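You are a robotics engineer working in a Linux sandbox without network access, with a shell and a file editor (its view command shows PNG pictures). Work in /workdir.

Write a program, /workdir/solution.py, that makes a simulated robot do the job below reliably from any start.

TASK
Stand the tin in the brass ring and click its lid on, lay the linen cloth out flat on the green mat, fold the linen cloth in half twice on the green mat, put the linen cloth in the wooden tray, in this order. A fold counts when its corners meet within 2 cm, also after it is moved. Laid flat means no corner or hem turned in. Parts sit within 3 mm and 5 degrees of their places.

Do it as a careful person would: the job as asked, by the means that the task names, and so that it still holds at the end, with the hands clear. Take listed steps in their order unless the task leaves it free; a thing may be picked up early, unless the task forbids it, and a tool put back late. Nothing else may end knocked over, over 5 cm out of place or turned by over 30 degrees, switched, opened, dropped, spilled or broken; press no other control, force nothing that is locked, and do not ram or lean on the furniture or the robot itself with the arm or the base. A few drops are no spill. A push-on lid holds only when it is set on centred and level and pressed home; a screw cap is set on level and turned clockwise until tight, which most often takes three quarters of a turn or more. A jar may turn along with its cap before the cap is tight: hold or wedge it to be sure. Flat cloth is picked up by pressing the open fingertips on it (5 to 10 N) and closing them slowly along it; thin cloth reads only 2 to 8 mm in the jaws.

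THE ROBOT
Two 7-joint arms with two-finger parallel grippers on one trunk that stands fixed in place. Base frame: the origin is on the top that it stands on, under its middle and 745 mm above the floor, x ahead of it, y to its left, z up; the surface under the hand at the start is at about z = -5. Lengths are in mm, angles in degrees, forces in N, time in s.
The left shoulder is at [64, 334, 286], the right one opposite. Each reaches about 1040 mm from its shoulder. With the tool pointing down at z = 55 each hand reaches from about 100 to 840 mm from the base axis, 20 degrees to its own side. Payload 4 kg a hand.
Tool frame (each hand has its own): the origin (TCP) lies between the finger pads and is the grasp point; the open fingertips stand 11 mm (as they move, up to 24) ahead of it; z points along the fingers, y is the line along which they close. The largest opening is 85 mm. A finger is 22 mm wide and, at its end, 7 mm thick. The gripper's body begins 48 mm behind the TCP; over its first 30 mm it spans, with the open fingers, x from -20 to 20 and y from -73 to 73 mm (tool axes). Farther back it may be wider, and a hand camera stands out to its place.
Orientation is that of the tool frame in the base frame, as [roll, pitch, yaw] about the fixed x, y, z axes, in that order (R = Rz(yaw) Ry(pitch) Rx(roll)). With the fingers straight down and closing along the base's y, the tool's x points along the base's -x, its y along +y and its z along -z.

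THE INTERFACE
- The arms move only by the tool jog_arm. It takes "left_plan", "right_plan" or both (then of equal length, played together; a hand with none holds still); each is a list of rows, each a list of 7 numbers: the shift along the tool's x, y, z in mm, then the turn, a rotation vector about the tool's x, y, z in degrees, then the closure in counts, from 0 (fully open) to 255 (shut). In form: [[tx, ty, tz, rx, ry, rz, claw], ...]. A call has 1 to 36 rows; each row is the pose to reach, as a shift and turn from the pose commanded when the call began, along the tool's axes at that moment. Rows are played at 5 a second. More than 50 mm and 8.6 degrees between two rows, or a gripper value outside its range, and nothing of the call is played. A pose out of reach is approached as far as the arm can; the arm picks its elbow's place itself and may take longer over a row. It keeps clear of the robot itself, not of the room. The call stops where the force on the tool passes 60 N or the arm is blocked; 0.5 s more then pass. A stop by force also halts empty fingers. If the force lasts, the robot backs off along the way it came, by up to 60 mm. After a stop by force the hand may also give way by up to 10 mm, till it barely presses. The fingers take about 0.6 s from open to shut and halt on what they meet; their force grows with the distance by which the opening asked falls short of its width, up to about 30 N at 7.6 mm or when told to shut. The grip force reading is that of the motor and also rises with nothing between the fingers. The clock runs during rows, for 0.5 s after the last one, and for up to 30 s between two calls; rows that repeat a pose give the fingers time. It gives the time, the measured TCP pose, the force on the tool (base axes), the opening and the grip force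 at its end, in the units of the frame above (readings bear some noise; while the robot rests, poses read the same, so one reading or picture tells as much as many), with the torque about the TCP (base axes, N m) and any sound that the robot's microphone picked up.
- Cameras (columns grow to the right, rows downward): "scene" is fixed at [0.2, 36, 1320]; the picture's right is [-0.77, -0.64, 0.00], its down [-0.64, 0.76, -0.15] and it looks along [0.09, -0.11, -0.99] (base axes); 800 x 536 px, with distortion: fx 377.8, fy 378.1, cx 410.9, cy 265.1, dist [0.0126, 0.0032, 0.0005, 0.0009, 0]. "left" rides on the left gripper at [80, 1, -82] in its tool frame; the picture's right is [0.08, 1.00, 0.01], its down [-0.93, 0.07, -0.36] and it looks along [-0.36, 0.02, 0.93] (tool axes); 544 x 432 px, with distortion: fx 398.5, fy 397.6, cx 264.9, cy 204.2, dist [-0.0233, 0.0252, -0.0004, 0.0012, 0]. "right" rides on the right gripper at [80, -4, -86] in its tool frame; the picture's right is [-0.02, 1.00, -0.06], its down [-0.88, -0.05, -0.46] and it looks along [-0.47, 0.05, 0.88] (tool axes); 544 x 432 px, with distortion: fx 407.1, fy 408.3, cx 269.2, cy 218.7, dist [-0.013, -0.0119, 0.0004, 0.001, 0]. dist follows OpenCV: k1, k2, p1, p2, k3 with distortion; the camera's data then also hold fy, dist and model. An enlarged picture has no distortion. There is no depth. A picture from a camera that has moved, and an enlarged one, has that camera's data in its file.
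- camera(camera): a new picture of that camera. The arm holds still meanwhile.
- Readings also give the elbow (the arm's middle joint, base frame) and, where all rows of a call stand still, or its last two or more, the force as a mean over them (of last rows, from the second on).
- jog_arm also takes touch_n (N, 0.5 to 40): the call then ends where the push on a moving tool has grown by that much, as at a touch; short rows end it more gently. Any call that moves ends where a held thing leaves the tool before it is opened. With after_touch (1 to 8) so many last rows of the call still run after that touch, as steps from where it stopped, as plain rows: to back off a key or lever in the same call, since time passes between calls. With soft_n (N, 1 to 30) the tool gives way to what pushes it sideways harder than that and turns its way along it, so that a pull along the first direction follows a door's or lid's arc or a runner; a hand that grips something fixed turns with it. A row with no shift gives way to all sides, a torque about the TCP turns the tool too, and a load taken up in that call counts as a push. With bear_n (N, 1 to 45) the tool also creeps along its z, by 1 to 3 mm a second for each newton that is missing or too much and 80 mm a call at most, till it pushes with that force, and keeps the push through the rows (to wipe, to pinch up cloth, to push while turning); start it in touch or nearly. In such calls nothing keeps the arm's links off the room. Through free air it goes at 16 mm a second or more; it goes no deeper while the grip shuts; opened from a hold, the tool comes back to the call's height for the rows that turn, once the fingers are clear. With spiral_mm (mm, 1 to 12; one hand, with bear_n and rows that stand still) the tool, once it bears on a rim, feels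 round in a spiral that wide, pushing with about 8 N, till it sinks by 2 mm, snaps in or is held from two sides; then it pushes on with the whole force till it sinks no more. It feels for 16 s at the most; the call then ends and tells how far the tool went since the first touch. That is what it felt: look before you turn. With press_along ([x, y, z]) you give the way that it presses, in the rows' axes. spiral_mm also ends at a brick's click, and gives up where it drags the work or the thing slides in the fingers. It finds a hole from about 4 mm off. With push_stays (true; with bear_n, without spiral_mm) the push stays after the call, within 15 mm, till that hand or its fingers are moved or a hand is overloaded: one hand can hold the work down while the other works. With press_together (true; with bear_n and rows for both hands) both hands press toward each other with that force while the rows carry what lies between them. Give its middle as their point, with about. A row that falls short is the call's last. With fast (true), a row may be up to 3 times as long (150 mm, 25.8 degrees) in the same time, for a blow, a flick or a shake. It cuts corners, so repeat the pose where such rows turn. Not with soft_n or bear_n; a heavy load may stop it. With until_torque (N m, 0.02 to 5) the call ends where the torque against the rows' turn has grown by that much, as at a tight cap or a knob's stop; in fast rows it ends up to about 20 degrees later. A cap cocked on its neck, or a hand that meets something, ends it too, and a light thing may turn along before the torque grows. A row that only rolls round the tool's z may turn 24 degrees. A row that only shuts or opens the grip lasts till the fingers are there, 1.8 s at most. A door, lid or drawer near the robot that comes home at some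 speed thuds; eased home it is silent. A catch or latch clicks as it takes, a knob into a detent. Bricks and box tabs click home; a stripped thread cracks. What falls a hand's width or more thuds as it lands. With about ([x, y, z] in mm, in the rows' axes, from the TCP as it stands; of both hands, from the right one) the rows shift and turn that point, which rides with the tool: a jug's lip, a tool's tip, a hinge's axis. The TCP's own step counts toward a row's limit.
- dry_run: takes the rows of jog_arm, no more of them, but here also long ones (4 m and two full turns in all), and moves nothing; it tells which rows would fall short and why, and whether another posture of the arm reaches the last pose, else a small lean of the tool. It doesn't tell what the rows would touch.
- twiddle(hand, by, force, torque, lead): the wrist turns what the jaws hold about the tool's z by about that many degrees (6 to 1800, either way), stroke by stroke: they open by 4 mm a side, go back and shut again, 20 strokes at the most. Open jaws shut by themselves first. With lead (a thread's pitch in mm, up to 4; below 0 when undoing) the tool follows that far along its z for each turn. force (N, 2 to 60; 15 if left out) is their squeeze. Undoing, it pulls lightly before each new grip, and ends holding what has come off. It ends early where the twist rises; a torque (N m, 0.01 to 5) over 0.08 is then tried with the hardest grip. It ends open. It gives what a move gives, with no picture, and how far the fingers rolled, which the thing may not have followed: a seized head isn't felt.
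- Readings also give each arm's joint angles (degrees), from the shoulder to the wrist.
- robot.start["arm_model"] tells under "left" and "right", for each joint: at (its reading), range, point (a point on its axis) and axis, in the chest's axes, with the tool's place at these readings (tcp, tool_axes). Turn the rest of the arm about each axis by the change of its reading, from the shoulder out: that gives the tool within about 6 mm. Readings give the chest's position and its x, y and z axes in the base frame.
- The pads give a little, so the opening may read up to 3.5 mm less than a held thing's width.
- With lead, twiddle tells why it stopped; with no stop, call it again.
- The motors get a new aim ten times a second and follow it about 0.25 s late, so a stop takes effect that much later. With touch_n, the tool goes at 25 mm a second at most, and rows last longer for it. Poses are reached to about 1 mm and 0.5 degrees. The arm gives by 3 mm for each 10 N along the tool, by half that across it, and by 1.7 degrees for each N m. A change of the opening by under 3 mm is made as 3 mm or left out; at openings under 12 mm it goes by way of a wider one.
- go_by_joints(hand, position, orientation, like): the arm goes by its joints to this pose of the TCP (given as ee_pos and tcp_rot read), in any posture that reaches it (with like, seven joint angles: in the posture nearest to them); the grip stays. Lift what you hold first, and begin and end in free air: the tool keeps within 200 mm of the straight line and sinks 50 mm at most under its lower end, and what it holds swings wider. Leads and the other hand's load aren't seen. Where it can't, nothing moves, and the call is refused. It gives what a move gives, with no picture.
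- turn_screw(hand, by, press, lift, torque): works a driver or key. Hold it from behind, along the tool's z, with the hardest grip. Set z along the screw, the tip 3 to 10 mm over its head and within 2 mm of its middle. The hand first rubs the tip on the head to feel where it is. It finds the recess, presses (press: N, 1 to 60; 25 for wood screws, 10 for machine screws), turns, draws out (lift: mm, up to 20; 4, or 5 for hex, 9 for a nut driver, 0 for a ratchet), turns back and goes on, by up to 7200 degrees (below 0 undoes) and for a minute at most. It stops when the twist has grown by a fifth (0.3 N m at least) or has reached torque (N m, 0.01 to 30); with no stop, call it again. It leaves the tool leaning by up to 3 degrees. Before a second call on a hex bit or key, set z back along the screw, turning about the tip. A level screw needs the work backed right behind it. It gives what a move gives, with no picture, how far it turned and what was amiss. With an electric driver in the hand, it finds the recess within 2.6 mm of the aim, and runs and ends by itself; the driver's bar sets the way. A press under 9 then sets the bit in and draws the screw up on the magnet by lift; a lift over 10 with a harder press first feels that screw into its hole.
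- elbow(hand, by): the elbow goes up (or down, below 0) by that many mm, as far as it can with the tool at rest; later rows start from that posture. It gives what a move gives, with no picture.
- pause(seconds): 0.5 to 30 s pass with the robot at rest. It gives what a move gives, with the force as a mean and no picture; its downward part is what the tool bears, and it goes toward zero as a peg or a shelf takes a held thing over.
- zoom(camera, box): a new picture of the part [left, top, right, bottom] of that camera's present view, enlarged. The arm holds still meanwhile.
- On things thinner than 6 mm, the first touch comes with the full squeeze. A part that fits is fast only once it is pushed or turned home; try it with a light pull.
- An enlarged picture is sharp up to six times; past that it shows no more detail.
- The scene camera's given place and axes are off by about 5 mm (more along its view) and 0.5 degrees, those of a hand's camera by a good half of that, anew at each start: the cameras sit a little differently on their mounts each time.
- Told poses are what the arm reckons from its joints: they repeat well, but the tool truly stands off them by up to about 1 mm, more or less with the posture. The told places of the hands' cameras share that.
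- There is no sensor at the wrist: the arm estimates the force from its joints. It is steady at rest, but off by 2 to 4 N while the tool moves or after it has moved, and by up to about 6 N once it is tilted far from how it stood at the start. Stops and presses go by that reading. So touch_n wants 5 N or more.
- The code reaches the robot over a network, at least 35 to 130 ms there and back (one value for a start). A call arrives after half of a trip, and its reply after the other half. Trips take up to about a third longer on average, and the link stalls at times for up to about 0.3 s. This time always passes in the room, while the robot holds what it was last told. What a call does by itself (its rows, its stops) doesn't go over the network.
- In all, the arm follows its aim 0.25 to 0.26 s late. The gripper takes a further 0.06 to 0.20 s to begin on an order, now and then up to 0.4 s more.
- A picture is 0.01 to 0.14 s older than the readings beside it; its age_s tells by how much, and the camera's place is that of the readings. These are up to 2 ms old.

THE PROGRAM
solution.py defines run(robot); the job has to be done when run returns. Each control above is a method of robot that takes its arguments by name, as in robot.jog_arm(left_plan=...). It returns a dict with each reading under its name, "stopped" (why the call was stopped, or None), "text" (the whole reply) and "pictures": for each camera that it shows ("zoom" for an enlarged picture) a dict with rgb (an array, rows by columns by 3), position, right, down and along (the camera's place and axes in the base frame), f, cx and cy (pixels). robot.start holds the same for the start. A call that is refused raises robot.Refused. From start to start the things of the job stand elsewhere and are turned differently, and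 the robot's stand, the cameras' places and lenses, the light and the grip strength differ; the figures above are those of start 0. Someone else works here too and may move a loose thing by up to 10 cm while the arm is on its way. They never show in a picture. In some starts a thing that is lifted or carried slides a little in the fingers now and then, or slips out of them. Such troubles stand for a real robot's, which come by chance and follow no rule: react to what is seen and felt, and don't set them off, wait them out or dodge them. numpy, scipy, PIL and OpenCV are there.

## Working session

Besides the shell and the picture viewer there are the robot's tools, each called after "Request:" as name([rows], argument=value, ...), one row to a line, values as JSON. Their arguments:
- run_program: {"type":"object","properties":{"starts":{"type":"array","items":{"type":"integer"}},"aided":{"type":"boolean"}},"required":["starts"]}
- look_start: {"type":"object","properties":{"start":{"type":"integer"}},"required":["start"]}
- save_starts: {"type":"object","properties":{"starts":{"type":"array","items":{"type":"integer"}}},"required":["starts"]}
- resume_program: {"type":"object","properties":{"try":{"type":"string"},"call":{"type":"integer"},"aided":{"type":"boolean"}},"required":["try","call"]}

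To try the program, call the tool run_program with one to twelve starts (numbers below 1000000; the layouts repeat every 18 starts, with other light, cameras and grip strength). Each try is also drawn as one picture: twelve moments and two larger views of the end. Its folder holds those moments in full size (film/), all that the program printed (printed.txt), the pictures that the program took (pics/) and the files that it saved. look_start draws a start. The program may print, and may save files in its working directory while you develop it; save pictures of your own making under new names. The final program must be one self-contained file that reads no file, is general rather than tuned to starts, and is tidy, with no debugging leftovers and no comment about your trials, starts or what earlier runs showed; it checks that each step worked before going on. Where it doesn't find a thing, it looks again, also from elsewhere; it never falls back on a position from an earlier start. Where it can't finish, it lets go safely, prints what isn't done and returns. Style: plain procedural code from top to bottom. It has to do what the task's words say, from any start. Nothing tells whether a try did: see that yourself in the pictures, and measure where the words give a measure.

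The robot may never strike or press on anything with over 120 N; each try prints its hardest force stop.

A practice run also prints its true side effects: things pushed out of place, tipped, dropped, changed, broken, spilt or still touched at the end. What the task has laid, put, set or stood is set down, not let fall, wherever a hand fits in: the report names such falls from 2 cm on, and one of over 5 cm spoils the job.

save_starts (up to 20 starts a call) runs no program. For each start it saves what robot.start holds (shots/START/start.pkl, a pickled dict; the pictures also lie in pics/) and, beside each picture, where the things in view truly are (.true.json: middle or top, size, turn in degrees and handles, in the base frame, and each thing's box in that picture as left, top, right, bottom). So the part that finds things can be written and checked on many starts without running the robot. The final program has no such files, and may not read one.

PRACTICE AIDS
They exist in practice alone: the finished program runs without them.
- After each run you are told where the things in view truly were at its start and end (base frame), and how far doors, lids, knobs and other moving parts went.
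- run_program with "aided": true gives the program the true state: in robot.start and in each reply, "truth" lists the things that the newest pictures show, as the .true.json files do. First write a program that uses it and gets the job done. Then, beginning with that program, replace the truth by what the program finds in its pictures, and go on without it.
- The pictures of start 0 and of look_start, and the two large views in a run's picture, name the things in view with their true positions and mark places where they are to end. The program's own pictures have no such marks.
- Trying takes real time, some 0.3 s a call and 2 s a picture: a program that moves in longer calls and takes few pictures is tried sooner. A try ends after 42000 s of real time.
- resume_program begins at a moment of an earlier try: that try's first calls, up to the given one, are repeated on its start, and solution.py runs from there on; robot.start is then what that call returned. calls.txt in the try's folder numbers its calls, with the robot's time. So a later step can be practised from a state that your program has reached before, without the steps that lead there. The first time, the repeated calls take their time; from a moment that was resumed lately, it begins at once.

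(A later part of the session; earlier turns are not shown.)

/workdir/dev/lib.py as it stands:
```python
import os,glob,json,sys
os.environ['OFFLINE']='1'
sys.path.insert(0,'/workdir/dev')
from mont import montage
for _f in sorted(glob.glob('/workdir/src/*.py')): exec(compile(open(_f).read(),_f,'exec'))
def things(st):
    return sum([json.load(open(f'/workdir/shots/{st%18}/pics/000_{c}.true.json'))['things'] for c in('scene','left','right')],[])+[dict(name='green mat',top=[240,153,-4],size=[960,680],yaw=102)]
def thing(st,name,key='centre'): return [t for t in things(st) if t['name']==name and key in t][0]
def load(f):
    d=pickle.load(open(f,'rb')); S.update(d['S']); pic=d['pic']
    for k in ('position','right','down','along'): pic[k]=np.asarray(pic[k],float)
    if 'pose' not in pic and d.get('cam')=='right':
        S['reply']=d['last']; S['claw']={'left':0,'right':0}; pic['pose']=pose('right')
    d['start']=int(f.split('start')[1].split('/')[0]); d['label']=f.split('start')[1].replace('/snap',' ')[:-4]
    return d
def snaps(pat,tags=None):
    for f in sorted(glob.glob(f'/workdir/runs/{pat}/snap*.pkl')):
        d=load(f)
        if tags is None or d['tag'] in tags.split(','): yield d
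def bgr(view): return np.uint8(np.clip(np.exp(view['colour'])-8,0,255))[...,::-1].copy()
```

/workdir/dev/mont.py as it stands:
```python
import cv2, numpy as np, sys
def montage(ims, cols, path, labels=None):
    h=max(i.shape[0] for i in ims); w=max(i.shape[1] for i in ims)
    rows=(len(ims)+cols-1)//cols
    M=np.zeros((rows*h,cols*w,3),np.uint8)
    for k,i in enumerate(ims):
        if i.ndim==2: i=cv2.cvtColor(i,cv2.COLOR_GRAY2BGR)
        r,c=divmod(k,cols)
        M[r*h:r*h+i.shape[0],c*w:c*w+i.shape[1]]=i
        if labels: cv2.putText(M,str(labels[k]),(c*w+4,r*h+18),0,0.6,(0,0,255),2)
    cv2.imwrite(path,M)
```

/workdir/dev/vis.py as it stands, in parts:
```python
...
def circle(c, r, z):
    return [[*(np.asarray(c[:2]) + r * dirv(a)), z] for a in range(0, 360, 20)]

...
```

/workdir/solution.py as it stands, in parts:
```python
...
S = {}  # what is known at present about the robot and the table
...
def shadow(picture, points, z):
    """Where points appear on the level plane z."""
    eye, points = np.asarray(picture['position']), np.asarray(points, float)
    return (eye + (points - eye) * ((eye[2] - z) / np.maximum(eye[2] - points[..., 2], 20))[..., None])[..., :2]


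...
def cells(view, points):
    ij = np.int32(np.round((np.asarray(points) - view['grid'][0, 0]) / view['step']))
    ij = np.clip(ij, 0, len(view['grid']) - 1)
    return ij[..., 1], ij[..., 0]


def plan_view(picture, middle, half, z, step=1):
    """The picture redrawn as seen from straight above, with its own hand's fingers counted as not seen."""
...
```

```bash
cd /workdir; cat runs/022*/log.txt | cut -c1-200
```

```text
f5 r t 135.7 rt 92 call 1 [741.8, -370.0, 42.3, 143.9, 0.0, 0.0, 126.3] F [-0.7, -0.5, 4.5] w 54.9 26.9 J [-3, 66, 0, 43, 0, 71, -32]
['clock: 135.7']
f10 r t 137.8 rt 95 call 2 [742.0, -369.9, 42.2, 143.9, 0.2, -0.0, 126.3] F [-1.3, -0.4, 9.2] w 54.9 27.9 J [-3, 66, 1, 43, 0, 71, -32]
['clock: 137.8']
f15 r t 140.0 rt 98 call 3 [743.2, -370.3, 38.7, 143.8, 0.3, -0.3, 126.3] F [-4.0, -1.1, 15.0] w 54.9 26.8 J [-3, 67, 1, 43, 0, 70, -33]
['clock: 140.0']
   ! 142.1 {'heard': 'snap'}
f20 r t 142.1 rt 101 call 4 [744.0, -371.2, 29.5, 143.8, 0.4, -0.3, 126.3] F [-4.7, -0.8, 19.3] w 54.3 26.4 J [-3, 67, 1, 43, 0, 69, -32]
['clock: 142.1', 'heard: snap']
f25 r t 144.3 rt 104 call 5 [744.3, -371.2, 29.5, 143.8, 0.4, -0.3, 126.3] F [-7.1, -0.5, 24.9] w 54.3 26.3 J [-3, 67, 1, 43, 0, 69, -33]
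['clock: 144.3']
f30 r t 146.4 rt 107 call 6 [744.5, -371.2, 29.4, 143.7, 0.4, -0.3, 126.3] F [-9.4, 0.3, 31.0] w 54.3 26.0 J [-3, 67, 1, 43, 0, 69, -33]
['clock: 146.4']
f35 r t 148.6 rt 110 call 7 [744.9, -371.2, 29.3, 143.7, 0.4, -0.3, 126.3] F [-11.2, 0.4, 35.1] w 54.3 25.8 J [-3, 68, 1, 43, 0, 69, -33]
['clock: 148.6']
f45 r t 150.7 rt 113 call 8 [745.4, -371.2, 29.3, 143.7, 0.5, -0.4, 126.3] F [-15.4, -0.1, 44.4] w 54.3 26.1 J [-3, 68, 1, 43, 0, 69, -33]
['clock: 150.7']
  snap 1  call 9 t 150.7
    TRUE wax tin {'centre': [744.0, -370.0, 16.0], 'size': [53.0, 53.0, 30.0], 'yaw': 144.0, 'tilt': 0, 'foot_top_z': [1.0, 30.0]}
    TRUE tin lid {'centre': [744.0, -370.0, 27.0], 'size': [55.0, 55.0, 12.0], 'yaw': 144.0, 'tilt': 0, 'foot_top_z': [21.0, 33.0]}
up r t 151.9 rt 115 call 10 [745.5, -371.2, 29.3, 143.8, 0.5, -0.3, 126.3] F [-9.0, 0.1, 35.6] w 54.3 26.4 J [-3, 68, 1, 43, 0, 69, -33]
  snap 2  call 11 t 151.9
    TRUE wax tin {'centre': [744.0, -370.0, 16.0], 'size': [53.0, 53.0, 30.0], 'yaw': 144.0, 'tilt': 0, 'foot_top_z': [1.0, 30.0]}
    TRUE tin lid {'centre': [744.0, -370.0, 27.0], 'size': [55.0, 55.0, 12.0], 'yaw': 144.0, 'tilt': 0, 'foot_top_z': [21.0, 33.0]}
```

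```bash
cd /workdir; grep heard runs/021*/log.txt
```

```text
runs/021_start0/log.txt:   ! 174.7 {'heard': 'snap'}
runs/021_start0/log.txt:heard: snap
runs/021_start17/log.txt:   ! 174.1 {'heard': 'snap'}
runs/021_start17/log.txt:heard: snap
runs/021_start6/log.txt:   ! 177.6 {'heard': 'snap'}
runs/021_start6/log.txt:heard: snap
```

```bash
cd /workdir
cat > dev/t6.py <<'E'
from lib import *
ims=[];lab=[]
for d in snaps('020*','heap'):
    c=thing(d['start'],'linen cloth'); pic=d['pic']
    V=plan_view(pic,np.array(c['centre'][:2]),200,S['z0']+5); im=bgr(V)
    for k,p in enumerate(c['own_corners']):
        i,j=cells(V,shadow(pic,p,S['z0']+5)); cv2.circle(im,(int(j),int(i)),5,[(0,0,255),(0,200,255),(255,0,255),(255,0,0)][k],2)
    ims.append(im[::-1].copy()); lab.append(d['label'])
montage(ims,4,'/workdir/out/m1.png',lab)
E
cd dev; python3 t6.py
```

```text
(no output)
```

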